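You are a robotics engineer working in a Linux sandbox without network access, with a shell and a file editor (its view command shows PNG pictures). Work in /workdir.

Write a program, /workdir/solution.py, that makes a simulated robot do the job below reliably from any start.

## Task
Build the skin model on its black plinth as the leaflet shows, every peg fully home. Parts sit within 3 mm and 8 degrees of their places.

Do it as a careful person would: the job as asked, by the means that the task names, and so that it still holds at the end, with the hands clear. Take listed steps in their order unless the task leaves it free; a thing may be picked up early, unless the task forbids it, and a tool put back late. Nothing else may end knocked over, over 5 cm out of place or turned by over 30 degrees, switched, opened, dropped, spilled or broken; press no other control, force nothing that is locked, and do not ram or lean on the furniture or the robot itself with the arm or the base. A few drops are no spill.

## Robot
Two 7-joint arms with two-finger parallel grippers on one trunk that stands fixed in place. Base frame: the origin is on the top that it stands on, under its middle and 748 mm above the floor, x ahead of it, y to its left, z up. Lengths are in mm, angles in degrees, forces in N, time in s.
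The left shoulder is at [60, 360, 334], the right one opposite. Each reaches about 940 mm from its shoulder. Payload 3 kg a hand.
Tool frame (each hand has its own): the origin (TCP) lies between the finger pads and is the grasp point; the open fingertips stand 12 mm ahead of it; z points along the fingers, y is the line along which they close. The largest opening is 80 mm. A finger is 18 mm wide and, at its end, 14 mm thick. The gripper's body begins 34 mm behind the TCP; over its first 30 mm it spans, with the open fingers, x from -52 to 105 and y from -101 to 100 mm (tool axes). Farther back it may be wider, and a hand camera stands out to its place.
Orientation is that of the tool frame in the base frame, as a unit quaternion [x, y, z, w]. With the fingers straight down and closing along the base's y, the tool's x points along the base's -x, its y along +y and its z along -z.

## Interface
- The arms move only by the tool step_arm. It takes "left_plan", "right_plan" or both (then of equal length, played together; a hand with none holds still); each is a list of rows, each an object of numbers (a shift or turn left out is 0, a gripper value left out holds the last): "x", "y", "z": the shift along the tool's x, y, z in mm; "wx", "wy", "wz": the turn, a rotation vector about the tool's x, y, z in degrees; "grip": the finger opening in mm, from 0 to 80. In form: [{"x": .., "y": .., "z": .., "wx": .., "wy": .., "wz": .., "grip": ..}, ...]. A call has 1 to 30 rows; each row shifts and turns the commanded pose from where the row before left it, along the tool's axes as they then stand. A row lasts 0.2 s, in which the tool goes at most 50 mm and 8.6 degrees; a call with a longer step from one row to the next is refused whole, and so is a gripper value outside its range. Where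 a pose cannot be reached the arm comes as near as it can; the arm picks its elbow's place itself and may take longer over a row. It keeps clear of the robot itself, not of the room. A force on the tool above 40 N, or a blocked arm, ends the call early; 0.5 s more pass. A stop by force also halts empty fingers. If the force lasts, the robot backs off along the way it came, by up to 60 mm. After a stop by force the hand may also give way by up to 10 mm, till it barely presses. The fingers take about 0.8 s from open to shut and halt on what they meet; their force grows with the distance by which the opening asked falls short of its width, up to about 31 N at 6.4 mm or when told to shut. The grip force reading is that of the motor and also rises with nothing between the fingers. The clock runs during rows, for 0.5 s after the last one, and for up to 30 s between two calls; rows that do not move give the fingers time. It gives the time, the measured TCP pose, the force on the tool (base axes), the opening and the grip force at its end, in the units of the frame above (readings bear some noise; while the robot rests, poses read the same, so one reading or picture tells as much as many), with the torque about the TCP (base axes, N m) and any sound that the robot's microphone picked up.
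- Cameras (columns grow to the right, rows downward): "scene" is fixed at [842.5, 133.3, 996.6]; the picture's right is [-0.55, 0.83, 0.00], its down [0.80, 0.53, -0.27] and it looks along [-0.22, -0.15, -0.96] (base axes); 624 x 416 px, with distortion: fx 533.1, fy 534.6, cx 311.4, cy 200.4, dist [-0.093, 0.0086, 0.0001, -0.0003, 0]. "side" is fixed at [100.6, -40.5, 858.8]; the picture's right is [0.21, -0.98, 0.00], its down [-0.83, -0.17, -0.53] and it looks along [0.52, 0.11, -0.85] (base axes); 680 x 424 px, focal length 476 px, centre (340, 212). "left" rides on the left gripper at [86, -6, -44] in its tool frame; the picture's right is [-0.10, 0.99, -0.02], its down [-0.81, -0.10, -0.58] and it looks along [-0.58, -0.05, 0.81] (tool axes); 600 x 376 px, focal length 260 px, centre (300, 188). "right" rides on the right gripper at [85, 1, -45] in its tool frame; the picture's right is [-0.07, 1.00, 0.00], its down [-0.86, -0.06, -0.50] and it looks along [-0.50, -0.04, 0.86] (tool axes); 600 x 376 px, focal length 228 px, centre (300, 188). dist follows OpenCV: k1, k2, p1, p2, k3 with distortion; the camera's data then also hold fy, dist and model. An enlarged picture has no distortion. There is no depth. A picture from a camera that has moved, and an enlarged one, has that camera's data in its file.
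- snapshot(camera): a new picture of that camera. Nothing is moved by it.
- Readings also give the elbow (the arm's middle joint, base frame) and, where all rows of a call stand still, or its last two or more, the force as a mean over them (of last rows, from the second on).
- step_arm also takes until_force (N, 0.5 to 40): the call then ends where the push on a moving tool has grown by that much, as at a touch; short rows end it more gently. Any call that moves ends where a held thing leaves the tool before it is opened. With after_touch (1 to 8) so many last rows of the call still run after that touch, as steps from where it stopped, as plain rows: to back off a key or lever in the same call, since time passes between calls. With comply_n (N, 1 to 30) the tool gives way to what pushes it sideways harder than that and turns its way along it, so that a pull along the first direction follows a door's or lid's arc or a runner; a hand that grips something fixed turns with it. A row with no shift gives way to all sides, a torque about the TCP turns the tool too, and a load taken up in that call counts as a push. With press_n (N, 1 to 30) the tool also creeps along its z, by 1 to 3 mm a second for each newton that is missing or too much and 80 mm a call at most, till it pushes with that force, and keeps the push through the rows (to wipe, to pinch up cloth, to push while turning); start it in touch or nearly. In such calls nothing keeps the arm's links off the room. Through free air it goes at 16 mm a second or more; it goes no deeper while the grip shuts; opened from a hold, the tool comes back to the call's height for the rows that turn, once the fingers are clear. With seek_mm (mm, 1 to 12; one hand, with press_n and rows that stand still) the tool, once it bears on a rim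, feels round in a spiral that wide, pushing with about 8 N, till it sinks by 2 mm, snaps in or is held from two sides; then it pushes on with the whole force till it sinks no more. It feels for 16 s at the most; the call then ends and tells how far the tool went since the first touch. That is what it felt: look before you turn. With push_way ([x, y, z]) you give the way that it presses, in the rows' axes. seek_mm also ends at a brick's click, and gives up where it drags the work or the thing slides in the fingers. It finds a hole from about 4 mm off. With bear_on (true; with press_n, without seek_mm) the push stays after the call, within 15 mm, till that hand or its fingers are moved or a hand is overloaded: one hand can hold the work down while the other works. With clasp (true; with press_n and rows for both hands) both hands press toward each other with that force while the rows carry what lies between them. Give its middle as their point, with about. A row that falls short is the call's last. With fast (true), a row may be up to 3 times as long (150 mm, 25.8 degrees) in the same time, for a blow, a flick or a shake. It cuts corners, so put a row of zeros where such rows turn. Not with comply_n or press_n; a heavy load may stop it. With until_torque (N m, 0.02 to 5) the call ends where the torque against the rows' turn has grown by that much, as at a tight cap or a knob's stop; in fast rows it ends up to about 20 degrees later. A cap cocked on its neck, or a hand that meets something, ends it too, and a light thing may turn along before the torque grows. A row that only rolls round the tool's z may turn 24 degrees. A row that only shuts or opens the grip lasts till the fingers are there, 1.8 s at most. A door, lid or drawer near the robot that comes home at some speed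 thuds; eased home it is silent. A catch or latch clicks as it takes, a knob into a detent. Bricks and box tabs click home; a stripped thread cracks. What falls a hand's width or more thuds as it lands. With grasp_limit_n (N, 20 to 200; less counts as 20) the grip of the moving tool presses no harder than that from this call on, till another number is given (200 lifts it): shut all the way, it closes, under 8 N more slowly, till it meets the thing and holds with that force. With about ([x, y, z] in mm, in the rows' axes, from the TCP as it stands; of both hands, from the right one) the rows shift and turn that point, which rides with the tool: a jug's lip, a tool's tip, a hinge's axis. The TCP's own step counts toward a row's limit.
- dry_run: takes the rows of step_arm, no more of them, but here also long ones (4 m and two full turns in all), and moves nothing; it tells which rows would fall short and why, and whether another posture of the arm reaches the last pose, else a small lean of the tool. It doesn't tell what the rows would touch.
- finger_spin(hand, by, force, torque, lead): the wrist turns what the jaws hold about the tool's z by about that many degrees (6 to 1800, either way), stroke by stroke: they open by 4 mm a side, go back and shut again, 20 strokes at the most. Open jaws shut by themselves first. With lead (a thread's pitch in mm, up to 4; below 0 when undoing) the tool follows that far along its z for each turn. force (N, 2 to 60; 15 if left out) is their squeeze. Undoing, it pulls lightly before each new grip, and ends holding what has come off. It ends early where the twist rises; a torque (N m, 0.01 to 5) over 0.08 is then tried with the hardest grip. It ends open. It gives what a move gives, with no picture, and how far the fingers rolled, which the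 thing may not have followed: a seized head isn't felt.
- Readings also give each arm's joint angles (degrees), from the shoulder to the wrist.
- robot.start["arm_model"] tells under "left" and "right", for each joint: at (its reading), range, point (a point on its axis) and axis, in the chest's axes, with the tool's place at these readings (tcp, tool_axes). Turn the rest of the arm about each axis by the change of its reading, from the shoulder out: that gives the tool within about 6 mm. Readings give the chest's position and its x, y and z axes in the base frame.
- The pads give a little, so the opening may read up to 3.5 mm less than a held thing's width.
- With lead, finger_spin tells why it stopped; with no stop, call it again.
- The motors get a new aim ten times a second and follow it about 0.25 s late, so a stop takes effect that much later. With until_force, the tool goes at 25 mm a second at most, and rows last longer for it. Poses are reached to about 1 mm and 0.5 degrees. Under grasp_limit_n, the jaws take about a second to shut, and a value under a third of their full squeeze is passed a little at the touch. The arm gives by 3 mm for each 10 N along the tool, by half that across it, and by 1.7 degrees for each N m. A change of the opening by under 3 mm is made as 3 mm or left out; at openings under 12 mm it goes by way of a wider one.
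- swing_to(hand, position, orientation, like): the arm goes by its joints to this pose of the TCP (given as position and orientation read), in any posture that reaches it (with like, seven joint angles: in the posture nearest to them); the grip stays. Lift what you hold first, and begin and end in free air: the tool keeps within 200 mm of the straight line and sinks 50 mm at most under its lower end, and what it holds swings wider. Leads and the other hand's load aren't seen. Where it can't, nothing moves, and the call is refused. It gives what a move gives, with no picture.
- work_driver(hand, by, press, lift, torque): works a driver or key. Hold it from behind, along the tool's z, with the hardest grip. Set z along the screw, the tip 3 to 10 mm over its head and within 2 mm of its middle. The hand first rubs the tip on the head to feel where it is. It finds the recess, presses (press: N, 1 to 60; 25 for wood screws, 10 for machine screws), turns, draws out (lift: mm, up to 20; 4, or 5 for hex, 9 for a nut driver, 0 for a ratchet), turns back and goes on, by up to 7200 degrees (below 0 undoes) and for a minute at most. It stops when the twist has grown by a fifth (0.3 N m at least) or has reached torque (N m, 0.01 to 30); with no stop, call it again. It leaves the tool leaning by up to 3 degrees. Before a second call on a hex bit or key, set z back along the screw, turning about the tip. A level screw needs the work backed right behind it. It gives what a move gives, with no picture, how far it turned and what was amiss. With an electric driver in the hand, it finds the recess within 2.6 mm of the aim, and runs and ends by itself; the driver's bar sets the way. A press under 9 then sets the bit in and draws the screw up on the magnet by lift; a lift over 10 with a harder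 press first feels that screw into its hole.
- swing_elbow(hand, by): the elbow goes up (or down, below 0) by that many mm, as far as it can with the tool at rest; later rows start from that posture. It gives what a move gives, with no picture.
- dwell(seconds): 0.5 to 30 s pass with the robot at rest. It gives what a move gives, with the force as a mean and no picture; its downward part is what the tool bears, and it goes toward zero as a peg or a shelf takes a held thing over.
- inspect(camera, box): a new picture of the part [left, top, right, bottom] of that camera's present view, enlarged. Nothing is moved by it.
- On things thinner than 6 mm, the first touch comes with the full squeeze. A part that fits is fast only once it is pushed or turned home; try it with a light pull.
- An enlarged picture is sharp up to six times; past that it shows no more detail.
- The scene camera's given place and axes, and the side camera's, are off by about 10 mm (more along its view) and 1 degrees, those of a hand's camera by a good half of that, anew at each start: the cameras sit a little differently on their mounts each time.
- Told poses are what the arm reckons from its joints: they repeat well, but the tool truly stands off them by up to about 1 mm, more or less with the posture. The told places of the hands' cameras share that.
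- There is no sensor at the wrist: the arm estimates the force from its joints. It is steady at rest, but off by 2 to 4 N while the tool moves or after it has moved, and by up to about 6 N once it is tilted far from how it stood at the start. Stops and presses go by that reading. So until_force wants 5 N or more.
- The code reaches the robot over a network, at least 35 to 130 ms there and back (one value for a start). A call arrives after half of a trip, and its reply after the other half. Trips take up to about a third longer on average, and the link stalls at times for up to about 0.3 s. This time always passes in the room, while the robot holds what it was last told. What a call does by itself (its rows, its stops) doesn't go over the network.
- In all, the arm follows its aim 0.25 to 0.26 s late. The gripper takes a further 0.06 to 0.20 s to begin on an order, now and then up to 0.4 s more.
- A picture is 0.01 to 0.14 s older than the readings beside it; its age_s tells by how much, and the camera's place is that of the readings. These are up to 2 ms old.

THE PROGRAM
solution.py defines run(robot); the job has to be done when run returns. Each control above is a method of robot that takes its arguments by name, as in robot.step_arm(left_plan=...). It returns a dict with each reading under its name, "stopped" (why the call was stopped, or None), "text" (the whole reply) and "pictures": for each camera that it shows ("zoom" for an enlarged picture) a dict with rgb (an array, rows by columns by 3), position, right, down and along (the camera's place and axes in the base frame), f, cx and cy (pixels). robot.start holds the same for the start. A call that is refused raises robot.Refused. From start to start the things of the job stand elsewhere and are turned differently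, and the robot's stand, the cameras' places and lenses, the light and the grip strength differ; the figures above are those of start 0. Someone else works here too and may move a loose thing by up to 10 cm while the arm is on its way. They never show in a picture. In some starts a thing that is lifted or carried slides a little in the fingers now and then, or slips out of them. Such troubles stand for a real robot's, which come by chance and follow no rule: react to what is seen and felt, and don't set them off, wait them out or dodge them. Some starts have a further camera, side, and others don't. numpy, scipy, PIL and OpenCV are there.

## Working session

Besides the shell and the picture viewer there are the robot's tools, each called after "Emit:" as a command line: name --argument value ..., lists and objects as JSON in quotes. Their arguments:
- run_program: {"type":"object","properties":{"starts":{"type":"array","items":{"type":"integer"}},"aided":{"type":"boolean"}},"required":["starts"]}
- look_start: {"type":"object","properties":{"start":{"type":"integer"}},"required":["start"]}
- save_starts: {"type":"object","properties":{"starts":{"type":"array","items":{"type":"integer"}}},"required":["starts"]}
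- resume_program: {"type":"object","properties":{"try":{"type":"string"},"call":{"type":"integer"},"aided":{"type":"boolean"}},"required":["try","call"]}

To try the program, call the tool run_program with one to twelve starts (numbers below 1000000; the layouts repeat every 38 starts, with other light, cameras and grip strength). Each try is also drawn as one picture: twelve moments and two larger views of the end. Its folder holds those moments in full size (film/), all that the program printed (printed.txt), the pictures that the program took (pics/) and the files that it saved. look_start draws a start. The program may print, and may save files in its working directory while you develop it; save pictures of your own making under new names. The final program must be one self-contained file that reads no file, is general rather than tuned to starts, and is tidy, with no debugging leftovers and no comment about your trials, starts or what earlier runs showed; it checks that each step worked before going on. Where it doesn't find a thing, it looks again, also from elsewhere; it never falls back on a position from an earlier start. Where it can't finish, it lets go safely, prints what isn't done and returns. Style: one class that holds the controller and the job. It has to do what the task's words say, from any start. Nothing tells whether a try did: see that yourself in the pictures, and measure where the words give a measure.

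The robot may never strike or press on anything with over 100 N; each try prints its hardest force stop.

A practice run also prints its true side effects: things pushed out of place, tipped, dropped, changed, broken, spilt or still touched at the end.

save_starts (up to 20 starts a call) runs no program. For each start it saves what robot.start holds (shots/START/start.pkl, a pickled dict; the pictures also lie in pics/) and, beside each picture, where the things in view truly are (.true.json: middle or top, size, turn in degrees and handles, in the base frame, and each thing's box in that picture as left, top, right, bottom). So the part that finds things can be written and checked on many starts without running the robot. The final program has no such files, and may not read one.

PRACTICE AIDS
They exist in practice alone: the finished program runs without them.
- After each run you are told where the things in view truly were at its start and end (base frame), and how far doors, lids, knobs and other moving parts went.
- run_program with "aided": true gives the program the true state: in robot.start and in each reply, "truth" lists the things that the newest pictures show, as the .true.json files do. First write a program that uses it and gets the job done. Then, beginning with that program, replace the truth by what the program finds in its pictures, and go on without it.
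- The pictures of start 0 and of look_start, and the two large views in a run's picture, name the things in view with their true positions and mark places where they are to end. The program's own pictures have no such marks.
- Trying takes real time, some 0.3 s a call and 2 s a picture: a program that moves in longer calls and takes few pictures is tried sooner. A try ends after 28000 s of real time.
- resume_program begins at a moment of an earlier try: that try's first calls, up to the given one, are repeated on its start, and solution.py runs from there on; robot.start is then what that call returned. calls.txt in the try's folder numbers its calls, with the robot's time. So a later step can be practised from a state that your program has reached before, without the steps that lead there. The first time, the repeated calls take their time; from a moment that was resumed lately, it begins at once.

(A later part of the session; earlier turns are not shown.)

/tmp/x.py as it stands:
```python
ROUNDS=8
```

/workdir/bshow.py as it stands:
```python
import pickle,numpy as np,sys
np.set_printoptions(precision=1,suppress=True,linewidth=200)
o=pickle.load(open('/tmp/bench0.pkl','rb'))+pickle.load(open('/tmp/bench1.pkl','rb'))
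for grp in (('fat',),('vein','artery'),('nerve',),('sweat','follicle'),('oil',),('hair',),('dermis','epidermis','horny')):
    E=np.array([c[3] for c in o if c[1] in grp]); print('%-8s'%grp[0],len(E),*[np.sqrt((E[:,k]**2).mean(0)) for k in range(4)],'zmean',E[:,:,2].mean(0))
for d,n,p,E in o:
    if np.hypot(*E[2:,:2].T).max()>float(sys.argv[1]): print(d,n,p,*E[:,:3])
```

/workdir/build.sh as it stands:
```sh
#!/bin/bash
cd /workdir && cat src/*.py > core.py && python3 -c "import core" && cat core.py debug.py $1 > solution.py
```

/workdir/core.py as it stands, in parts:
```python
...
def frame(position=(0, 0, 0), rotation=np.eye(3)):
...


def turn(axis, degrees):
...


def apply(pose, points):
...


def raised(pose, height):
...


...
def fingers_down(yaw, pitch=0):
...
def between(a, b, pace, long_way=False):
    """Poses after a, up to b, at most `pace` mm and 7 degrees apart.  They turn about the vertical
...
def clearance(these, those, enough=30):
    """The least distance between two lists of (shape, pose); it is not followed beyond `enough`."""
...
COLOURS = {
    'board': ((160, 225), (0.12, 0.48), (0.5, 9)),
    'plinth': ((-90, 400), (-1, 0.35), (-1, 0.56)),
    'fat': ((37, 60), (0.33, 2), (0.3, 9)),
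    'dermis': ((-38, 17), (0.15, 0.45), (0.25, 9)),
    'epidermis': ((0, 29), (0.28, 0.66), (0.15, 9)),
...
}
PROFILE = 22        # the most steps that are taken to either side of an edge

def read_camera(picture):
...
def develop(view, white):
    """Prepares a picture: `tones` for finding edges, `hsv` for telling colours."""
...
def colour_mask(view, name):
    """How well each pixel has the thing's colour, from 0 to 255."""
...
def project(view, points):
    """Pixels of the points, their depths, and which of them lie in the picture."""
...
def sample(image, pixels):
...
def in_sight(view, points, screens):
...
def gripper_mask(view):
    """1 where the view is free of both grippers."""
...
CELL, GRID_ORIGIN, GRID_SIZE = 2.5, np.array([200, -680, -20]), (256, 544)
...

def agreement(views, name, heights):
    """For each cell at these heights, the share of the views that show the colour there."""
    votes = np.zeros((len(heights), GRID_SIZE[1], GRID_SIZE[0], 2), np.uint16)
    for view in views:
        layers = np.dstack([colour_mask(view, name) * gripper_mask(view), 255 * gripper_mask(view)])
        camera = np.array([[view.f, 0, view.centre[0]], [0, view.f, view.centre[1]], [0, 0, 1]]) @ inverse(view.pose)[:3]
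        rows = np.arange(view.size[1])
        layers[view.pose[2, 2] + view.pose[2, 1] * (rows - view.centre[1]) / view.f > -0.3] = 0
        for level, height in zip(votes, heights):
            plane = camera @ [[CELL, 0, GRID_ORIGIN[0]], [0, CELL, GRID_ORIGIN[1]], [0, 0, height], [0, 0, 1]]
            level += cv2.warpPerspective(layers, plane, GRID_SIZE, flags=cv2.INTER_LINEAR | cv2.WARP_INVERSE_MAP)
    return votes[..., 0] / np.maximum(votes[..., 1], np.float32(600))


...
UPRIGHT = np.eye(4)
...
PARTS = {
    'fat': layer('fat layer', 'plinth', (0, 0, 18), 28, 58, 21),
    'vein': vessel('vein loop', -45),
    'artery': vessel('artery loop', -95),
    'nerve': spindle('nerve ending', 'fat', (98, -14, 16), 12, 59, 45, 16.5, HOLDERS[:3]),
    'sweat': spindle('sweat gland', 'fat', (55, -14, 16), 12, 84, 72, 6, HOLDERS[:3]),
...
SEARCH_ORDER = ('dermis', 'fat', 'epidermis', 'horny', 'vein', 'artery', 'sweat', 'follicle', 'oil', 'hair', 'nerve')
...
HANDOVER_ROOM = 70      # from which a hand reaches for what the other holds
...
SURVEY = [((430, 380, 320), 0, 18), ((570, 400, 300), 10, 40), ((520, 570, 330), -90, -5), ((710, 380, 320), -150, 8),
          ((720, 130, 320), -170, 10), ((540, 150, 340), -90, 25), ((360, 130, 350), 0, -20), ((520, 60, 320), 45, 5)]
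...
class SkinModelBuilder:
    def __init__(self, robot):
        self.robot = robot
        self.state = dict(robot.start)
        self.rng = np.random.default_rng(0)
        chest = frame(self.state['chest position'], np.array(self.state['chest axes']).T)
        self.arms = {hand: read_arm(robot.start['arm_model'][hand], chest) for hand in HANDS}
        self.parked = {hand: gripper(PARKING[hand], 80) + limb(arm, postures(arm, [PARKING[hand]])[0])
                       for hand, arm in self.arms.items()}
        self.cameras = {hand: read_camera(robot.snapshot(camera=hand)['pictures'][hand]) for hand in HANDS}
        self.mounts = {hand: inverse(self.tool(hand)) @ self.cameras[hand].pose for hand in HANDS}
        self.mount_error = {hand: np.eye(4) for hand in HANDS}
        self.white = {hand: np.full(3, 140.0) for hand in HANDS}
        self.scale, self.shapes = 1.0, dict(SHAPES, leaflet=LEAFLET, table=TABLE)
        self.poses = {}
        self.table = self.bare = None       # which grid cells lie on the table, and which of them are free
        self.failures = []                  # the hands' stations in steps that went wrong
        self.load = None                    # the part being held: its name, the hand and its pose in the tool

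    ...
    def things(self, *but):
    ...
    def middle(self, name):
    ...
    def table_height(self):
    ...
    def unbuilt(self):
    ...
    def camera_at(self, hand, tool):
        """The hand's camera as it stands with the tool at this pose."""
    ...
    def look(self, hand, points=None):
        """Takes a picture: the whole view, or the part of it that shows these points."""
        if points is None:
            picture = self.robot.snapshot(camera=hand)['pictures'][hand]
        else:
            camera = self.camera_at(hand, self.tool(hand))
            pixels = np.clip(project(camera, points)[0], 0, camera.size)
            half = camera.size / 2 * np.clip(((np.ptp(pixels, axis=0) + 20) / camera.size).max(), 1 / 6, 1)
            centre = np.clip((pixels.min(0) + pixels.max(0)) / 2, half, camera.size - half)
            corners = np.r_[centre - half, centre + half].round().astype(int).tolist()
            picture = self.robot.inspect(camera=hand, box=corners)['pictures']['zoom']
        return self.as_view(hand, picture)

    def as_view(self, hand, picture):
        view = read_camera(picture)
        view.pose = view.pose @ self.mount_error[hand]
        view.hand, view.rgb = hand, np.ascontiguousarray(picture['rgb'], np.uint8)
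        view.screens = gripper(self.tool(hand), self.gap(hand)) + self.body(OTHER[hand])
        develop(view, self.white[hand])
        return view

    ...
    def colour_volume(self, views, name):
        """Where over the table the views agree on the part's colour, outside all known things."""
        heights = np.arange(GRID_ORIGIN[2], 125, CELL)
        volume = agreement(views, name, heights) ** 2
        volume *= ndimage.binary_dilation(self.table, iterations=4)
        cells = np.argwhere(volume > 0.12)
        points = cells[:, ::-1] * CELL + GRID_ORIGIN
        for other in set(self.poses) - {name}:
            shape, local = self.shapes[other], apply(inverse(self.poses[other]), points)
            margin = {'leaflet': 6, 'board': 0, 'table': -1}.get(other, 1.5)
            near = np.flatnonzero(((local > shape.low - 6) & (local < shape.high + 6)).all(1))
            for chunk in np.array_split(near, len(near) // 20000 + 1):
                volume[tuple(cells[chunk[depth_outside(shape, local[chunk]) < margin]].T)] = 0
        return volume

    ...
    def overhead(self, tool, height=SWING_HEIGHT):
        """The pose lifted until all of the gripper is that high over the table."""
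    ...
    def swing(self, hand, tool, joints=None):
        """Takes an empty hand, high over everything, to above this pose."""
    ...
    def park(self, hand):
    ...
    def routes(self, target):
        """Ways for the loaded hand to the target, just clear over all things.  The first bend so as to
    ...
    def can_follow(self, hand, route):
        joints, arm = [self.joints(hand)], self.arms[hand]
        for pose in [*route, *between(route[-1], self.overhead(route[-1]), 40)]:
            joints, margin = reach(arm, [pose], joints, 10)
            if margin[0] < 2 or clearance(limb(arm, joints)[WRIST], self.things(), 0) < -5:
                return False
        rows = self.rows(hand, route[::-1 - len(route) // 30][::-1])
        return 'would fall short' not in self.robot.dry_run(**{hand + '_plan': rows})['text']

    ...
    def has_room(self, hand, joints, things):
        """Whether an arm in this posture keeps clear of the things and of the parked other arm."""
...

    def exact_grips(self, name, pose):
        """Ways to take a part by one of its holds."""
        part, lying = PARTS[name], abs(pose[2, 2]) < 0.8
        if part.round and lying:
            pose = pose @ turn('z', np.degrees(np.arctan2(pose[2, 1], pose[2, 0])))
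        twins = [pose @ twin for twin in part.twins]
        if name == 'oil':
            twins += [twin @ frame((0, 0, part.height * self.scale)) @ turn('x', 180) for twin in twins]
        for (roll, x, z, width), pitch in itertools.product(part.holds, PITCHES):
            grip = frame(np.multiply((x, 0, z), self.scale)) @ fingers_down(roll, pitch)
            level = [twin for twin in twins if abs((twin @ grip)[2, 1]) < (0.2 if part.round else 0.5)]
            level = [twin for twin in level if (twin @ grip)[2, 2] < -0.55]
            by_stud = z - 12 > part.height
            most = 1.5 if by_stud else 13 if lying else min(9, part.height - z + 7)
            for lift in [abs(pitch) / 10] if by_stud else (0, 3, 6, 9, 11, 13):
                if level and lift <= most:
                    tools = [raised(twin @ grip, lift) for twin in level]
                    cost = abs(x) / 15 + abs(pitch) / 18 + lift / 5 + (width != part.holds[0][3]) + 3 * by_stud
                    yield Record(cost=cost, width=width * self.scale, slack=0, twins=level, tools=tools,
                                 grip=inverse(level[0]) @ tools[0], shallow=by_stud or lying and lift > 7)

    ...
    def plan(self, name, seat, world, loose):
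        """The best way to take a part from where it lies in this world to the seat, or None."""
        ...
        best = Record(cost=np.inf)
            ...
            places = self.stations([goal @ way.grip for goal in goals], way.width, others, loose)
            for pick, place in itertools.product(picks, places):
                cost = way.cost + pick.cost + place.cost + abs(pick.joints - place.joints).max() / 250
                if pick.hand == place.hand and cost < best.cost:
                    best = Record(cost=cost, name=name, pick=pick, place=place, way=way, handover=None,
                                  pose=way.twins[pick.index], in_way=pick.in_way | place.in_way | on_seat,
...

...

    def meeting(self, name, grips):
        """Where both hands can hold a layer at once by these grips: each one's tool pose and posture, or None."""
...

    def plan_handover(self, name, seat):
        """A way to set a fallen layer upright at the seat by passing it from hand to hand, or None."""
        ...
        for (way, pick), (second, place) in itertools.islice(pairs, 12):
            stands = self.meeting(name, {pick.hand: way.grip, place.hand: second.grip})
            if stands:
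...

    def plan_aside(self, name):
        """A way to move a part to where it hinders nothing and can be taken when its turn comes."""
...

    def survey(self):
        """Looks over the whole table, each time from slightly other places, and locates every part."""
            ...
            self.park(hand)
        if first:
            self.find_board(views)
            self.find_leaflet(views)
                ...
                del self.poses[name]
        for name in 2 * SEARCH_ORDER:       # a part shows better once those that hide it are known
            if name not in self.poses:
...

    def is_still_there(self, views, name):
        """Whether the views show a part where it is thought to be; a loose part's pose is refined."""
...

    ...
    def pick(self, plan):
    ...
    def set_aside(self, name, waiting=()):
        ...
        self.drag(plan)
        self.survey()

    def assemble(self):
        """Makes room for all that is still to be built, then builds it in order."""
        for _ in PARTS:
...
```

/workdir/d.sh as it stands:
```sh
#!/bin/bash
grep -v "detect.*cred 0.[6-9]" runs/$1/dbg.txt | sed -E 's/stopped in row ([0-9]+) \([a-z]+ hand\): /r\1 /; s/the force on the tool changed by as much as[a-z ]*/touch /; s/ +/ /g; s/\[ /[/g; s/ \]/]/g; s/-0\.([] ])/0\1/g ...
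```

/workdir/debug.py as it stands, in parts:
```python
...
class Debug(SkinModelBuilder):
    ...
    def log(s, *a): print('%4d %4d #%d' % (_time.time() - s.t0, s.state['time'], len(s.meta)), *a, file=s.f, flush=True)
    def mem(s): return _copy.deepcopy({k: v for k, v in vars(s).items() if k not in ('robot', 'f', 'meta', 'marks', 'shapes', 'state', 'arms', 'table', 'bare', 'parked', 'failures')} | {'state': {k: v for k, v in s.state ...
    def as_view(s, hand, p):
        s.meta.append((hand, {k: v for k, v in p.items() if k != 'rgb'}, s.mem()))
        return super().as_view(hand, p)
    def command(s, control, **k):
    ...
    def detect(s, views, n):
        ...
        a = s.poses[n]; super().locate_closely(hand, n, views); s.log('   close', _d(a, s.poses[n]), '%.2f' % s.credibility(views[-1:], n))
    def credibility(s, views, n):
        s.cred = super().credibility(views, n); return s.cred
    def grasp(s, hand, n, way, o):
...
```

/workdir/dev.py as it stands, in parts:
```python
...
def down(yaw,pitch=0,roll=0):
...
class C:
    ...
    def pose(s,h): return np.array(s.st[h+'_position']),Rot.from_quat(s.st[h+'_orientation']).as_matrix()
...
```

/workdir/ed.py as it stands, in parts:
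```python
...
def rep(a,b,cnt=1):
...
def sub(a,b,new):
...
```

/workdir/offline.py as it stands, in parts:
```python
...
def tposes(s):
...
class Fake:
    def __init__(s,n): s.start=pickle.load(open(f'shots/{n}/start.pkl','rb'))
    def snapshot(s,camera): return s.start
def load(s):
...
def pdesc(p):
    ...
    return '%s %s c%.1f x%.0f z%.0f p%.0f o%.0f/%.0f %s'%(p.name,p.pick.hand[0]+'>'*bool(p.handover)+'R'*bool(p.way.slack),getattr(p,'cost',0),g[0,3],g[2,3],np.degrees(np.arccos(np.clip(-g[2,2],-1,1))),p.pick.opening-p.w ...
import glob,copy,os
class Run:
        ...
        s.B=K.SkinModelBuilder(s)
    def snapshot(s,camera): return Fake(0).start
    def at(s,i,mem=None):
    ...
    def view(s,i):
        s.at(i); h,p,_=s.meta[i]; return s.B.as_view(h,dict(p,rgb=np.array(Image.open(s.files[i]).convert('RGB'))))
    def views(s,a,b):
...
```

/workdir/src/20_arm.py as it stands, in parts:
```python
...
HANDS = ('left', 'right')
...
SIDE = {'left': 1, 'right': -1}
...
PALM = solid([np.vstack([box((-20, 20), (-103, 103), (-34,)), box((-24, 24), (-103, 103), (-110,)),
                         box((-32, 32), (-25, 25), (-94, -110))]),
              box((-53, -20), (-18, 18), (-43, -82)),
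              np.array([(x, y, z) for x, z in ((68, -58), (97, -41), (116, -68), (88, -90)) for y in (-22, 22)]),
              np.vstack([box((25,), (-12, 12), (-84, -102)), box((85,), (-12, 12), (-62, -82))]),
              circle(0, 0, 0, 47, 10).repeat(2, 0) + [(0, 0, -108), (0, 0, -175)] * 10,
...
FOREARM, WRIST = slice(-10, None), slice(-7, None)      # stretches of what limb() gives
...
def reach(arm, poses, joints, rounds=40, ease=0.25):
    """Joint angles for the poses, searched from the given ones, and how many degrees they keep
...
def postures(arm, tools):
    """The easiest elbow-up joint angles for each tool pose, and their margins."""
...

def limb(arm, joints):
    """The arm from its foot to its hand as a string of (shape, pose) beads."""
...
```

```bash
cd /workdir && cat >> offline.py <<'EOF'
def first(d):
    R=Run(d); V=[R.view(i) for i in range(16)]; B=R.at(16,R.marks[0][2])
    for v in V: v.pose=v.pose@B.mount_error[v.hand]; K.develop(v,B.white[v.hand])
    return B,V
def firsts():
    return sorted({int(d.split('start')[1]):d[5:] for d in sorted(glob.glob('runs/0[1-9]*')) if d>'runs/013' and os.path.exists(d+'/meta.pkl') and open(d+'/dbg.txt').read().count('#16 surveyed') and 'RESUMED' not in open(d+'/dbg.txt').read()}.items())
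EOF
cat > col.py <<'EOF'
from offline import *
C=pickle.load(open('w/col.pkl','rb')) if os.path.exists('w/col.pkl') else {}
for s,d in firsts():
    if s in C: continue
    B,V=first(d); C[s]={}
    if s==9: B.poses['dermis']=tposes(9)[0]['dermis']
    for n in [*K.PARTS,'board']:
        if n not in B.poses: continue
        a=[]
        for v in V:
            p=K.apply(B.poses[n],B.shapes[n].inner); p=p[K.in_sight(v,p,B.things(n,'board','table'))]
            if len(p): a.append(K.sample(v.hsv,K.project(v,p)[0]))
        C[s][n]=np.median(np.vstack(a),0)
pickle.dump(C,open('w/col.pkl','wb')); print(list(C))
for n in [*K.PARTS,'board']:
    A=np.array([C[s][n] for s in C if n in C[s]]); print('%-9s'%n,K.COLOURS[n],'h %.0f..%.0f (%.0f sd %.0f) s %.2f..%.2f v %.2f..%.2f'%(A[:,0].min(),A[:,0].max(),A[:,0].mean(),A[:,0].std(),A[:,1].min(),A[:,1].max(),A[:,2].min(),A[:,2].max()))
EOF
python3 col.py
```

```text
[0, 1, 2, 3, 4, 5, 6, 7, 8, 9, 11, 16]
fat       ((37, 60), (0.33, 2), (0.3, 9)) h 41..54 (47 sd 4) s 0.51..0.65 v 1.03..1.42
vein      ((208, 238), (0.48, 2), (0.2, 9)) h 217..224 (221 sd 2) s 0.50..0.69 v 0.57..0.87
artery    ((-14, 9), (0.44, 2), (0.15, 9)) h -11..4 (-3 sd 4) s 0.47..0.63 v 0.54..0.72
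nerve     ((-90, 400), (-1, 0.15), (0.5, 9)) h 158..235 (199 sd 19) s 0.03..0.07 v 0.91..1.23
sweat     ((125, 168), (0.32, 2), (0.2, 9)) h 144..164 (153 sd 5) s 0.40..0.51 v 0.49..0.75
follicle  ((256, 302), (0.26, 2), (0.25, 9)) h 268..278 (273 sd 3) s 0.36..0.47 v 0.55..0.81
oil       ((19, 38), (0.54, 2), (0.25, 9)) h 24..35 (30 sd 4) s 0.56..0.80 v 0.68..1.09
hair      ((-90, 400), (-1, 0.45), (-1, 0.85)) h 73..210 (177 sd 44) s 0.05..0.17 v 0.30..0.54
dermis    ((-38, 17), (0.15, 0.45), (0.25, 9)) h -12..12 (-2 sd 7) s 0.23..0.30 v 0.75..1.20
epidermis ((0, 29), (0.28, 0.66), (0.15, 9)) h 6..23 (15 sd 5) s 0.39..0.52 v 0.82..1.14
horny     ((13, 54), (0.11, 0.4), (0.3, 9)) h 23..41 (31 sd 6) s 0.19..0.27 v 1.09..1.48
board     ((160, 225), (0.12, 0.48), (0.5, 9)) h 199..209 (205 sd 3) s 0.25..0.34 v 0.84..1.10
```

```bash
cd /workdir && cat > a.py <<'EOF'
from offline import *
R=Run('016_start3')
for i in (4,5,6,7,16,21,28,29,38):
    v=R.view(i); B=R.at(max(i,16)); out=[]
    if i<16: v.pose=v.pose@B.mount_error[v.hand]; K.develop(v,B.white[v.hand])
    for n in ('horny','board'):
        p=K.apply(B.poses[n],B.shapes[n].inner); p=p[K.in_sight(v,p,B.things(n,'board','table'))]
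        if len(p): out+=[np.median(K.sample(v.hsv,K.project(v,p)[0]),0),np.median(K.sample(v.rgb,K.project(v,p)[0]),0)]
    print(i,v.hand,round(v.f),*out)
print(B.white)
EOF
python3 a.py
```

```text
4 left 248 [23.91  0.19  1.16] [189. 173. 146.] [208.12   0.27   0.94] [113.  137.5 144.5]
5 left 248 [22.78  0.19  1.3 ] [204. 185. 158.] [207.55   0.27   0.95] [110.  133.  142.5]
6 left 248 [207.28   0.28   0.79] [ 91. 113. 120.]
7 left 248 [207.38   0.28   0.83] [ 93.  116.  124.5]
16 left 476 [3.89 0.28 0.91] [143. 108.  97.] [228.     0.31   0.77] [ 81.5  91.5 114. ]
21 left 497 [-2.2   0.25  1.17] [184. 140. 132.] [227.86   0.31   1.1 ] [119.  133.5 165.5]Traceback (most recent call last):
  File "/workdir/a.py", line 7, in <module>
    p=K.apply(B.poses[n],B.shapes[n].inner); p=p[K.in_sight(v,p,B.things(n,'board','table'))]
              ~~~~~~~^^^
KeyError: 'horny'
```

```bash
cd /workdir; cat > a.py <<'EOF'
from ed import *
rep('''        self.cameras = {hand: read_camera(robot.snapshot(camera=hand)['pictures'][hand]) for hand in HANDS}
''','''        self.cameras, self.cast = {}, {}    # enlarged pictures have a colour cast of their own
        for hand in HANDS:
            plain = robot.snapshot(camera=hand)['pictures'][hand]
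            self.cameras[hand] = read_camera(plain)
            (left, top), (right, bottom) = (self.cameras[hand].size * [[1], [7]] // 8).tolist()
            enlarged = robot.inspect(camera=hand, box=[left, top, right, bottom])['pictures']['zoom']
            self.cast[hand] = np.mean(enlarged['rgb'], (0, 1)) / np.mean(plain['rgb'][top:bottom, left:right], (0, 1))
''')
sub('''        if points is None:
            picture''','''        view = read_camera(picture)''','''        if points is None:
            return self.as_view(hand, self.robot.snapshot(camera=hand)['pictures'][hand])
        camera = self.camera_at(hand, self.tool(hand))
        pixels = np.clip(project(camera, points)[0], 0, camera.size)
        half = camera.size / 2 * np.clip(((np.ptp(pixels, axis=0) + 20) / camera.size).max(), 1 / 6, 1)
        centre = np.clip((pixels.min(0) + pixels.max(0)) / 2, half, camera.size - half)
        corners = np.r_[centre - half, centre + half].round().astype(int).tolist()
        return self.as_view(hand, self.robot.inspect(camera=hand, box=corners)['pictures']['zoom'], self.cast[hand])

    def as_view(self, hand, picture, cast=1):
''')
rep('''        develop(view, self.white[hand])
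        return view''','''        develop(view, self.white[hand] * cast)
        return view''')
sub('def agreement(','''    return votes[''','''def grid_to_pixels(view, height):
    camera = np.array([[view.f, 0, view.centre[0]], [0, view.f, view.centre[1]], [0, 0, 1]]) @ inverse(view.pose)[:3]
    return camera @ [[CELL, 0, GRID_ORIGIN[0]], [0, CELL, GRID_ORIGIN[1]], [0, 0, height], [0, 0, 1]]


def agreement(views, name, heights, table=None):
    """For each cell at these heights, the share of the views that show the colour there.  Where
    the floor has that colour too, the views count only as far as the given table reaches."""
    votes = np.zeros((len(heights), GRID_SIZE[1], GRID_SIZE[0], 2), np.uint16)
    for view in views:
        layers = np.dstack([colour_mask(view, name) * gripper_mask(view), 255 * gripper_mask(view)])
        rows = np.arange(view.size[1])
        layers[view.pose[2, 2] + view.pose[2, 1] * (rows - view.centre[1]) / view.f > -0.3] = 0
        if table is not None:
            floor = cv2.warpPerspective(np.uint8(table), grid_to_pixels(view, 0), tuple(view.size)) == 0
            coloured, all_floor = layers[floor].sum(0)
            layers[floor] *= coloured < 0.12 * all_floor
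        for level, height in zip(votes, heights):
            level += cv2.warpPerspective(layers, grid_to_pixels(view, height), GRID_SIZE, flags=cv2.INTER_LINEAR | cv2.WARP_INVERSE_MAP)
''')
rep("agreement(views, name, heights) ** 2","agreement(views, name, heights, self.table) ** 2")
for a,b in (("(-38, 17)","(-38, 19)"),("(37, 60)","(35, 62)"),("(19, 38), (0.54","(18, 40), (0.52"),("(-14, 9), (0.44","(-18, 11), (0.42"),("(208, 238), (0.48","(208, 238), (0.44"),("(125, 168)","(125, 175)"),("(0, 29), (0.28","(-3, 31), (0.28")): rep(a,b)
sub('''    def survey(self):''','''        if first:
            self.find_board''','''    def look_round(self, hand, scatter):
        """Takes pictures of the table from all round, each from up to `scatter` mm beside a set place."""
        views = []
        for place, yaw, pitch in SURVEY:
            tools = [frame((place + shift * (1, 1, 0.5)) * (1, SIDE[hand], 1)) @ fingers_down(yaw * SIDE[hand] + shift[2] / 2, pitch)
                     @ frame(-self.mounts[hand][:3, 3]) for shift in self.rng.uniform(-scatter, scatter, (12, 3))]
            for tool, joints, margin in zip(tools, *postures(self.arms[hand], list(map(self.overhead, tools)))):
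                if margin > 5 and self.has_room(hand, joints, self.things()):
                    self.swing(hand, tool, joints)
                    views.append(self.look(hand))
                    break
        self.park(hand)
        return views

    def survey(self):
        """Looks over the whole table, each time from other places, and locates every part."""
        first = 'leaflet' not in self.poses
        views = [view for hand in HANDS for view in self.look_round(hand, 20 if first else 45)]
''')
sub('''        for name in 2 * SEARCH_ORDER:''','''        if first:
            self.calibrate''','''        self.find_parts(views)
''')
rep('''    def is_still_there(self''','''    def find_parts(self, views):
        """Seeks each part that isn't known.  One shows better once those that hide it are known, or in another tint."""
        for tint in TINTS:
            missing = [name for name in SEARCH_ORDER if name not in self.poses]
            for view in views if missing else ():
                develop(view, self.white[view.hand] * tint)
            for name in missing:
                self.detect(views, name)

    def is_still_there(self''')
rep('''PROFILE = 22 ''','''TINTS = [(1, 1, 1), (1, 1, 1), (1, 1.03, 0.96), (1, 0.97, 1.04)]
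PROFILE = 22 ''')
rep('''                self.survey()
                if not self.unbuilt():''','''                self.survey()
                if set(PARTS) - set(self.poses):
                    self.survey()
                if not self.unbuilt():''')
EOF
python3 a.py; sed -i 's/def as_view(s, hand, p):/def as_view(s, hand, p, cast=1):/; s/return super().as_view(hand, p)/return super().as_view(hand, p, cast)/; s/if k != .rgb.}, s.mem()/if k != "rgb"} | {"cast": cast}, s.mem()/; s/def credibility(s, views, n):/def credibility(s, *a):/; s/super().credibility(views, n)/super().credibility(*a)/' debug.py
sed -i "s/    def snapshot(s,camera): return s.start/&\n    def inspect(s,camera,box): return {'pictures':{'zoom':s.start['pictures'][camera]}}/; s/    def snapshot(s,camera): return Fake(0).start/&\n    def inspect(s,camera,box): return Fake(0).inspect(camera,box)/; s/.convert('RGB'))))$/.convert('RGB'))),p.get('cast',1))/" offline.py; ./build.sh /tmp/x.py
cat > a.py <<'EOF'
from offline import *
if sys.argv[1:]==['0']:
    B=K.SkinModelBuilder(Fake(0)); B.swing=B.park=lambda *a:0; B.look=lambda h:1
    print([len(B.look_round(h,s)) for h in K.HANDS for s in (20,20,45,45)])
    B,V=first('016_start9'); print(B.detect(V,'dermis'),B.middle('dermis'))
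else:
    R=Run('016_start16'); k=[m for m in R.marks if m[1]==173][0]; B=R.at(173,k[2]); t=time.time(); p=B.plan_aside('dermis'); print(time.time()-t,pdesc(p),p.way.grip,p.handover.way.grip)
    for h,s in p.handover.stands.items(): print(h,s.tool[:3,3],s.tool[:3,2],s.tool[:3,0],s.joints)
    h=p.pick.hand; T=p.pick.tool; print(h,T[:3,3],T[:3,2],T[:3,0],p.pick.joints); print(p.place.tool[:3,3],p.place.joints)
    B.state.update({h+'_position':T[:3,3],h+'_orientation':K.Rotation.from_matrix(T[:3,:3]).as_quat(),h+'_joint angles':p.pick.joints,h+'_finger_gap':p.way.width})
    B.load=K.Record(name=p.name,hand=h,pose=K.inverse(T)@p.pose)
    for r in B.routes(p.handover.stands[h].tool):
        J=[B.joints(h)]; M=[]
        for q in r: J,m=K.reach(B.arms[h],[q],J,10); M.append(int(m[0]))
        print(M[::3],J[0].round())
EOF
sed -i 's/^import glob,copy,os/import glob,copy,os,sys/' offline.py; ./par.sh a.py 0 1
```

```text
[8, 8, 8, 8, 8, 8, 8, 8]
True [ 584.25 -341.72   31.62]
11.093108177185059 dermis l>R c0.0 x-48 z33 p90 o14/-22  [[ -1.     0.     0.   -47.8 ]
 [ -0.     0.    -1.     6.1 ]
 [  0.    -1.    -0.    32.98]
 [  0.     0.     0.     1.  ]] [[ 0.91 -0.   -0.42 49.79]
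 [-0.   -1.    0.    0.  ]
 [-0.42  0.   -0.91 57.76]
 [ 0.    0.    0.    1.  ]]
left [524.9  -27.54 336.78] [-0.  0. -1.] [ 0.87  0.5  -0.  ] [  35.44    9.76    4.67  105.35   -0.88   64.93 -109.6 ]
right [428.   -54.88 330.68] [ 0.82 -0.57  0.  ] [-0.57 -0.82 -0.  ] [ 54.92   4.38  11.44 136.23 -81.74  97.84  51.17]
left [ 501.69 -184.03   19.89] [-0.01  0.   -1.  ] [-1.    0.03  0.01] [50.41 52.13  0.54 86.88 -0.03 41.35 48.94]
[ 629.47 -462.89   48.44] [ -17.98   37.94    3.1   107.11   23.26   52.4  -142.57]
[49, 54, 55, 56, 62, 62, 57, 57] [  36.   10.    4.  105.   -1.   65. -110.]
[49, 53, 59, 61, 63, 65, 63, 60] [  36.   10.    4.  105.   -1.   65. -110.]
[49, 54, 55, 57, 60, 65, 68, 63] [  35.   10.    5.  105.   -1.   65. -110.]
[49, 55, 59, 61, 60, 58, 57, 57] [  35.   10.    5.  105.   -1.   65. -110.]
[49, 51, 46, 43, 45, 53, 63, 66] [  35.   10.    5.  105.   -1.   65. -110.]
[49, 47, 27, 9, -1, -1, -1, -1, -1, -1, -1] [  99.   87. -114.   99.   83.  113.  119.]
[49, 52, 33, 14, -1, -1, -1, -1, -1, -1, -1] [  99.   87. -114.   99.   83.  113.  119.]
[49, 53, 35, 16, 0, -1, -1, -1, -1, -1, -1] [  99.   88. -114.   99.   84.  114.  119.]
[49, 50, 30, 11, -1, -1, -1, -1, -1, -1, -1] [  99.   87. -114.   99.   83.  113.  119.]
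[49, 51, 37, 19, 2, -1, -1, -1, -1, -1, -1] [  99.   88. -114.   99.   83.  114.  119.]
```

```bash
cd /workdir && ./build.sh /tmp/x.py && grep -c dry_run runs/016_start16/calls.txt; grep -n dry_run runs/016_start16/calls.txt | tail -22 | cut -d: -f2 | xargs; cat > a.py <<'EOF'
from offline import *
R=Run('016_start16'); k=[m for m in R.marks if m[1]==173][0]; B=R.at(176); h='left'; T=B.tool(h); n='dermis'
print(T[:3,3],T[:3,0],B.joints(h)); g=K.inverse(B.poses[n])@T; print(g)
g2=K.frame((-50,0,57.8))@K.fingers_down(0,25); print(g2)
st=B.meeting(n,{'left':g,'right':g2})
for hh,s in st.items(): print(hh,s.tool[:3,3],s.tool[:3,2],s.tool[:3,0],s.joints)
B.load=K.Record(name=n,hand=h,pose=K.inverse(g))
for r in B.routes(st[h].tool):
    J=[B.joints(h)]; M=[]; C=[]
    for q in r: J,m=K.reach(B.arms[h],[q],J,10); M.append(int(m[0])); C.append(int(K.clearance(K.limb(B.arms[h],J)[K.WRIST],B.things(),20)))
    print(M[::3],min(C),J[0].round())
EOF
python3 a.py
```

```text
14
50 96.2 s dry_run 77 145.4 s dry_run 114 191.8 s dry_run 155 240.8 s dry_run 197 294.1 s dry_run 231 332.8 s dry_run 273 379.9 s dry_run 305 422.6 s dry_run 342 466.4 s dry_run 383 516.8 s dry_run 430 561.9 s dry_run 528 738.9 s dry_run 620 903.6 s dry_run 755 1143.5 s dry_run
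[ 596.4 -184.6   19.5] [ 1.   -0.03  0.  ] [  44.2   64.8    2.    62.6   -2.2   52.6 -135.6]
[[ 1.   -0.    0.   47.92]
 [ 0.    0.01 -1.    6.22]
 [ 0.    1.    0.01 30.12]
 [ 0.    0.    0.    1.  ]]
[[ -0.91   0.    -0.42 -50.  ]
 [  0.     1.     0.     0.  ]
 [  0.42   0.    -0.91  57.8 ]
 [  0.     0.     0.     1.  ]]
left [ 547.92 -216.9   156.9 ] [ 0.   -0.01 -1.  ] [ 1. -0.  0.] [  50.08   48.7    -0.51   70.82    0.71   60.2  -130.75]
right [ 450.   -244.58  150.68] [-0.42  0.91 -0.  ] [-0.91 -0.42  0.  ] [ -8.38  32.17  -2.21 125.43  57.16 103.62 -71.99]
[33, 35, 36, 38] 20 [  50.   49.    0.   71.    0.   60. -130.]
[33, 35, 36, 38] 20 [  50.   49.    0.   71.    0.   60. -130.]
[33, 14, 12, 32] 20 [  49.   49.    0.   71.   -0.   60. -130.]
[33, 48, 50, 43] 20 [  50.   49.    0.   71.    0.   60. -130.]
[33, -1, -1, -1] 20 [  50.   99.    0.    6.    0.  120. -130.]
[33, 29, 26, 17, 0, -1, -1, -1, -1, -1, -1, -1, -1, -1, -1, 34, 43, 40] 20 [  39.   50.   16.   71.  -14.   61. -124.]
[33, 34, 33, 13, -1, -1, -1, -1, -1, -1, -1, -1, -1, -1, 28, 37, 38, 38] 20 [  43.   49.   10.   71.   -8.   61. -126.]
[33, 30, 26, 11, -1, -1, -1, -1, -1, -1, -1, -1, -1, -1, 24, 30, 34, 37] 20 [  44.   49.    8.   71.   -7.   60. -127.]
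[33, 37, 34, 16, -1, -1, -1, -1, -1, -1, -1, -1, -1, -1, 17, 42, 41, 39] 20 [  41.   49.   12.   71.  -10.   61. -126.]
[33, 26, 17, -3, -1, -1, -1, -1, -1, -1, -1, -1, -1, -1, 7, 20, 29, 36] 20 [  46.   49.    5.   71.   -4.   60. -129.]
```

```bash
cd /workdir && cat > a.py <<'EOF'
from ed import *
rep('''def limb(arm, joints):''','''def follow(arm, joints, poses):
    """Yields the joint angles and their margin as the arm goes through the poses."""
    for pose in poses:
        (joints,), (margin,) = reach(arm, [pose], [joints], 10)
        yield joints, margin


def limb(arm, joints):''')
sub('''        joints, arm = [self.joints(hand)], self.arms[hand]''','''                return False''','''        """Whether an arm can go along a route and leave upward from its end."""
        arm = self.arms[hand]
        for joints, margin in follow(arm, self.joints(hand), [*route, *between(route[-1], self.overhead(route[-1]), 40)]):
            if margin < 2 or clearance(limb(arm, joints)[WRIST], self.things(), 0) < -5:
''')
rep('''    def exact_grips(self''','''    def is_linked(self, station, tool):
        """Whether an arm gets from its station straight to this pose, turning either way round."""
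        ways = (between(station.tool, tool, 40, long_way)[::-3][::-1] for long_way in (False, True))
        return any(all(margin > 3 for _, margin in follow(self.arms[station.hand], station.joints, way)) for way in ways)

    def exact_grips(self''')
sub('''            for pick, place in itertools.product(picks, places):''','''                    best = Record(cost=cost, name''','''            pairs = [(way.cost + pick.cost + place.cost + abs(pick.joints - place.joints).max() / 250, pick, place)
                     for pick, place in itertools.product(picks, places) if pick.hand == place.hand]
            for cost, pick, place in sorted(pairs, key=lambda pair: pair[0])[:12]:
                if cost < best.cost and not self.is_linked(pick, place.tool):
                    cost += 4
                if cost < best.cost:
''')
sub('''    def meeting(self''','''    def plan_handover''','''    def meeting(self, name, ends):
        """Where both hands can hold a layer at once: each one's tool pose and posture, or None.
        `ends` are the ways and stations by which it is picked up and set down."""
        things, y = self.things(name), self.middle(name)[1]
        grips = {station.hand: way.grip for way, station in ends}
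        bodies = [(PALM, grip @ frame((0, 0, back))) for grip in grips.values() for back in (0, -HANDOVER_ROOM)]
        options = []
        for side, yaw, roll in itertools.product((200, 80), range(0, 360, 30), (45, -45, 90, -90)):
            place = frame((520, np.clip(y, -side, side), self.table_height() + 90)) @ turn('z', yaw) @ turn('x', roll)
            if all((place @ grip)[2, 2] < 0.05 for grip in grips.values()):
                while clearance([(shape, place @ pose) for shape, pose in bodies + [(self.shapes[name], UPRIGHT)]], things, 40) < 40:
                    place = raised(place, 15)
                stands, least = {}, 30
                for hand, grip in grips.items():
                    (joints,), (margin,) = postures(self.arms[hand], [place @ grip])
                    away = place @ grip @ frame((0, 0, -HANDOVER_ROOM))
                    least = min(least, margin, *reach(self.arms[hand], [away, self.overhead(away)], [joints] * 2)[1])
                    stands[hand] = Record(tool=place @ grip, joints=joints, limb=limb(self.arms[hand], joints)[WRIST])
                left, right = (stands[hand].limb for hand in HANDS)
                if least > 10 and clearance(left, right, 50) >= 50 and clearance(left + right, things, 20) >= 20:
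                    options.append((place[2, 3] / 10 - least, stands))
        options = (stands for _, stands in sorted(options, key=lambda option: option[0]))
        return next((stands for stands in options if all(self.is_linked(end, stands[end.hand].tool) for _, end in ends)), None)

''')
rep("self.meeting(name, {pick.hand: way.grip, place.hand: second.grip})","self.meeting(name, [(way, pick), (second, place)])")
EOF
python3 a.py; cat > /tmp/r.py <<'EOF'
ROUNDS=4
_run=run
def run(robot):
    if 'arm_model' not in robot.start: robot.start['arm_model']=_pickle.load(open('/workdir/runs/016_start16/start.pkl','rb'))['arm_model']
    _b=Debug.build
    def b(s): s.log('RESUMED'); _b(s)
    Debug.build=b; _run(robot)
EOF
./build.sh /tmp/r.py; sed -n '428,446p' runs/016_start16/calls.txt | xargs; grep "#139 survey" runs/016_start16/dbg.txt
cat > a.py <<'EOF'
from t2 import *
R=Run('016_start16'); k=[m for m in R.marks if m[1]==155][0]; B=R.at(155,k[2]); p=B.plan_aside('dermis'); print(pdesc(p))
for h,s in p.handover.stands.items(): print(h,s.tool[:3,3],s.tool[:3,2],s.tool[:3,0],s.joints)
EOF
python3 a.py
```

```text
428 560.0 s inspect 429 561.5 s step_arm 430 561.9 s dry_run 431 563.1 s step_arm 432 567.6 s step_arm 433 569.8 s step_arm 434 570.8 s step_arm 435 572.0 s step_arm 436 574.7 s swing_to 437 576.1 s step_arm 438 579.2 s swing_to 439 580.4 s step_arm 440 582.2 s swing_to 441 582.3 s snapshot 442 584.5 s swing_to 443 584.5 s snapshot 444 588.1 s swing_to 445 588.2 s snapshot 446 589.8 s swing_to
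1130  580 #139 survey
dermis l>R c0.0 x-48 z33 p90 o14/-22 
left [479.55 -48.16 258.25] [-0.61 -0.35 -0.71] [-0.5   0.87 -0.  ] [ 28.15  23.05   4.59 101.12  37.56  82.21 -41.52]
right [ 509.53 -143.54  271.52] [ 0.34  0.69 -0.64] [ 0.71 -0.64 -0.3 ] [  28.44  -10.42   -5.79  147.38   88.     29.23 -184.41]
```

Emit:
resume_program --try "016_start16" --call 439

```text
start 16: the program ran to its end; ended at 1518 s after 481 calls; force stops 1, the hardest at 48 N; side effects: none; picture: runs/017_start16/film.png
truly, at the start (base frame, mm): fat layer middle [537.0, -274.0, 18.0], turned -14.0 degrees; dermis block middle [534.0, -152.0, 34.0], turned -4.0 degrees; epidermis layer middle [404.0, 35.0, 12.0], turned -89.0 degrees; horny layer middle [494.0, 87.0, 8.0], turned 95.0 degrees; artery loop middle [396.0, 348.0, 35.0], turned -7.0 degrees; vein loop middle [687.0, -27.0, 35.0], turned 64.0 degrees; sweat gland middle [473.0, 220.0, 42.0], turned 90.0 degrees; nerve ending middle [634.0, 256.0, 29.0], turned 46.0 degrees; hair follicle middle [542.0, 425.0, 31.0], turned 64.0 degrees; oil gland middle [652.0, 338.0, 7.0], turned -8.0 degrees; hair shaft middle [444.0, 266.0, 47.0], turned -59.0 degrees; model plinth middle [579.0, 44.0, 13.0], turned 91.0 degrees; skin model board middle [539.0, 43.0, 14.0], turned 91.0 degrees; red lead middle [424.0, 528.0, -5.0]; blue lead middle [379.0, 578.0, -3.0]; red plug middle [446.0, 624.0, -2.0], turned -4.0 degrees
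truly, at the end (base frame, mm): fat layer middle [579.0, 44.0, 36.0], turned 91.0 degrees; dermis block middle [630.0, -439.0, 26.0], turned -77.0 degrees; epidermis layer middle [404.0, 35.0, 12.0], turned -89.0 degrees; horny layer middle [609.0, 487.0, 0.0], turned 102.0 degrees; artery loop middle [595.0, -50.0, 69.0], turned -89.0 degrees; vein loop middle [594.0, -1.0, 69.0], turned 91.0 degrees; sweat gland middle [592.0, 99.0, 76.0], turned 42.0 degrees; nerve ending middle [591.0, 142.0, 63.0], turned 47.0 degrees; hair follicle middle [593.0, 52.0, 73.0], turned -107.0 degrees; oil gland middle [594.0, 52.0, 89.0], turned -168.0 degrees; hair shaft middle [593.0, 52.0, 129.0], turned -175.0 degrees; yellow plug middle [438.0, -537.0, -2.0], turned 177.0 degrees; blue lead middle [379.0, 578.0, -3.0]; black plug middle [367.0, -576.0, -2.0], turned -112.0 degrees; red lead middle [424.0, 528.0, -5.0]; black plug middle [347.0, -582.0, -2.0], turned -4.0 degrees
Looking again, as the hair shaft is no longer where it was.
Looking again, as the right hand met something on its way.
Looking again, as the right hand met something on its way.
Looking again, as the oil gland is no longer where it was.
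Not fitted: oil gland, hair shaft, dermis block, epidermis layer, horny layer
```

```bash
cd /workdir && grep detect runs/017_start16/dbg.txt | head -12 | cut -c14-; ./d.sh 017_start16 | grep -v " close\|watch" | cut -c1-120 | head -120
```

```text
    detect dermis [ 547.8 -187.    14. ] up -0.00 cred 0.79
    detect fat [578.5  44.8  27.9] up -1.00 cred 0.74
    detect epidermis [404.3  34.8  11.7] up 1.00 cred 0.81
    detect horny [608.9 486.1   0.3] up 1.00 cred 0.82
    detect vein [593.5   0.6  68. ] up 1.00 cred 0.60
    detect artery [595.2 -49.2  68.1] up 1.00 cred 0.66
    detect sweat [591.2 100.1  76. ] up 1.00 cred 0.70
    detect follicle NONE
    detect oil NONE
    detect hair NONE
    detect nerve NONE
    detect follicle NONE
#0 RESUMED
#0 survey
#16 detect follicle NONE
#16 detect oil NONE
#16 detect hair NONE
#16 detect nerve NONE
#16 detect follicle NONE
#16 detect oil NONE
#16 detect hair NONE
#16 detect nerve NONE
#16 detect follicle [592.5 53.4 73.6] up 1.00 cred .41
#16 detect nerve NONE
#16 detect nerve NONE
#16 surveyed; missing ['nerve'] next 'fat'
#16 survey
#32 still follicle False .50
#32 still hair False .58
#32 detect follicle NONE
#32 detect nerve NONE
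#32 detect follicle [592.4 53.2 72.8] up 1.00 cred .48
#32 detect nerve NONE
#32 detect nerve NONE
#32 detect nerve NONE
#32 surveyed; missing ['nerve'] next 'fat'
#32 PLAN follicle->holders l c7.8 x0 z77 p45 o28/28 [592.4 53.2 72.8]
#36 grasp 10.9 12.0 ev .57 82
#38 meas [-1.2 -.7 -.7 0 1.9 -.1] seat [-2.1 -1.5 28.6 -.2 1.4 .1] .73
#40 meas [-.2 0 -.2 .2 .1 .1] seat [.2 .7 18.5 .5 .1 .2] .70
#40 stop left r12 touch [520.6 342.3 78.7] [-1.4 1.1 -1.5]
#42 meas [-.9 -.1 -.3 -.2 1.1 -.3] seat [-.1 -.1 -.9 0 .9 -.7] .74
#44 meas [-.6 -.1 .7 -.1 -.6 -.1] seat [-.7 -.1 -.1 -.2 .3 -.8] .62
#44 PLAN hair->holders l c0.4 x0 z72 p0 o21/21 [593 53.2 128.7]
#45 SETBACK the hair shaft is no longer where it was
#45 survey
#61 still follicle False .49
#61 still oil False .10
#61 detect follicle [521 342.1 40.4] up 1.00 cred .51
#61 detect nerve NONE
#61 detect nerve NONE
#61 detect nerve NONE
#61 detect nerve NONE
#61 surveyed; missing ['nerve'] next 'fat'
#61 survey
#77 detect nerve NONE
#77 detect nerve NONE
#77 detect nerve NONE
#77 detect nerve NONE
#77 surveyed; missing ['nerve'] next 'fat'
#77 PLAN sweat->holders l c0.7 x0 z72 p0 o22/22 [591.9 99.3 75.6]
#81 grasp 5.8 6.0 ev .74 125
#83 meas [-1.7 -.9 .1 .1 1.7 0] seat [-1.1 -1.7 29.1 -.3 1.4 .1] .78
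#85 meas [-.2 .2 -.4 .2 .2 -.2] seat [-.1 .8 17.8 .3 .1 -.2] .79
#85 stop left r11 touch [523.6 282.3 74] [.1 -.2 1.2]
#87 meas [0 -.1 .5 .1 .1 -.1] seat [.6 -.2 .7 -.1 .3 0] .76
#89 meas [0 0 -.3 .1 -.3 0] seat [.6 -.1 .3 0 0 0] .79
#89 PLAN fat->table l>R c0.0 x48 z8 p180 o74/74 [579 43.8 27.5]
#93 grasp 58.1 57.9 ev .73 100
#95 meas [.3 -1.4 1.6 -.1 -.1 0] seat [486.6 92.4 241.1 -69.2 -69.4 69.1] .52
#95 stop right r3 touch [486 16.6 231.9] [-1.7 -4 -.8]
#95 SETBACK the right hand met something on its way [474 40 231] [486 17 232]
#95 stop left r12 touch [578 92.1 40.1] [-.1 3.3 -2.9]
#95 survey
#111 detect nerve NONE
#111 detect nerve NONE
#111 detect nerve [270.1 170.2 17.7] up .81 cred .46
#111 surveyed; missing [] next 'fat'
#111 PLAN fat->table l>R c0.0 x48 z8 p180 o74/74 [579.1 43.8 27.6]
#115 grasp 58.1 57.9 ev .82 101
#117 meas [.7 -.7 .6 -.4 .2 0] seat [491.3 156.2 240.7 -67.3 -72.8 72.4] .53
#117 stop right r3 touch [483.5 18.5 230.3] [-2 -3.2 -1.1]
#117 SETBACK the right hand met something on its way [472 42 231] [484 18 230]
#117 stop left r10 touch [578.2 91.5 44.5] [-.2 .4 -2.6]
#117 survey
#133 still fat False .87
#133 still nerve False .41
#133 surveyed; missing [] next 'sweat'
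#133 PLAN dermis->table l>R c0.0 x-48 z33 p90 o80/44 [547.6 -186.9 13.9]
#137 grasp 59.8 66.1 ev .92 80
#139 meas [-.7 0 2.7 -.3 .1 -.2] seat [-373.7 -24.4 196.9 44.8 6.7 15.3] .96
#139 grasp 27.9 27.9 ev .96 245
#139 route refused
#139 route refused
#139 route refused
#139 route refused
#139 stop right r13 touch [640.4 -486.5 49.4] [-1.6 -1 .2]
#140 PLAN sweat->fat l c0.6 x-0 z72 p0 o22/22 [523.3 281.9 43.7]
#144 grasp 5.8 6.0 ev .76 126
#146 meas [-1 .3 .3 .3 1.3 .1] seat [-1.3 .4 30.9 .1 1 .4] .75
#148 meas [.5 .2 -.1 -.1 -.1 0] seat [.1 .1 18 -.1 0 0] .74
#148 stop left r11 touch [591.8 99.7 104.4] [-.3 0 1.6]
#150 meas [-.5 -.1 .9 .1 0 0] seat [-.1 .6 1.3 .2 0 -.2] .71
#152 meas [0 0 -1.1 .1 .1 .3] seat [-.2 .6 .3 .3 .1 .1] .73
#152 PLAN follicle->fat l c8.3 x-0 z77 p45 o28/28 [520.9 342.2 40.1]
#156 grasp 10.5 12.0 ev .65 80
#158 meas [.6 0 -.3 .2 -1.4 0] seat [.9 .1 29.1 .3 -1.5 -.2] .64
#160 meas [.2 .1 -.2 .5 -.2 0] seat [-.3 .5 18.4 .6 -.3 .1] .61
#160 stop left r12 touch [594.7 52.6 110.1] [-1.7 -.5 0]
#162 meas [-.5 .3 -.2 -.1 .9 -.1] seat [-.1 -.3 -1.3 -.2 1 -.3] .65
#164 meas [.2 -.1 .2 .2 -.6 .4] seat [.1 -.4 -1.1 0 .4 .1] .57
#164 PLAN oil->follicle l c6.2 x0 z15 p45 o41/33 [521 342.8 56.7]
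#165 SETBACK the oil gland is no longer where it was
#165 end
```

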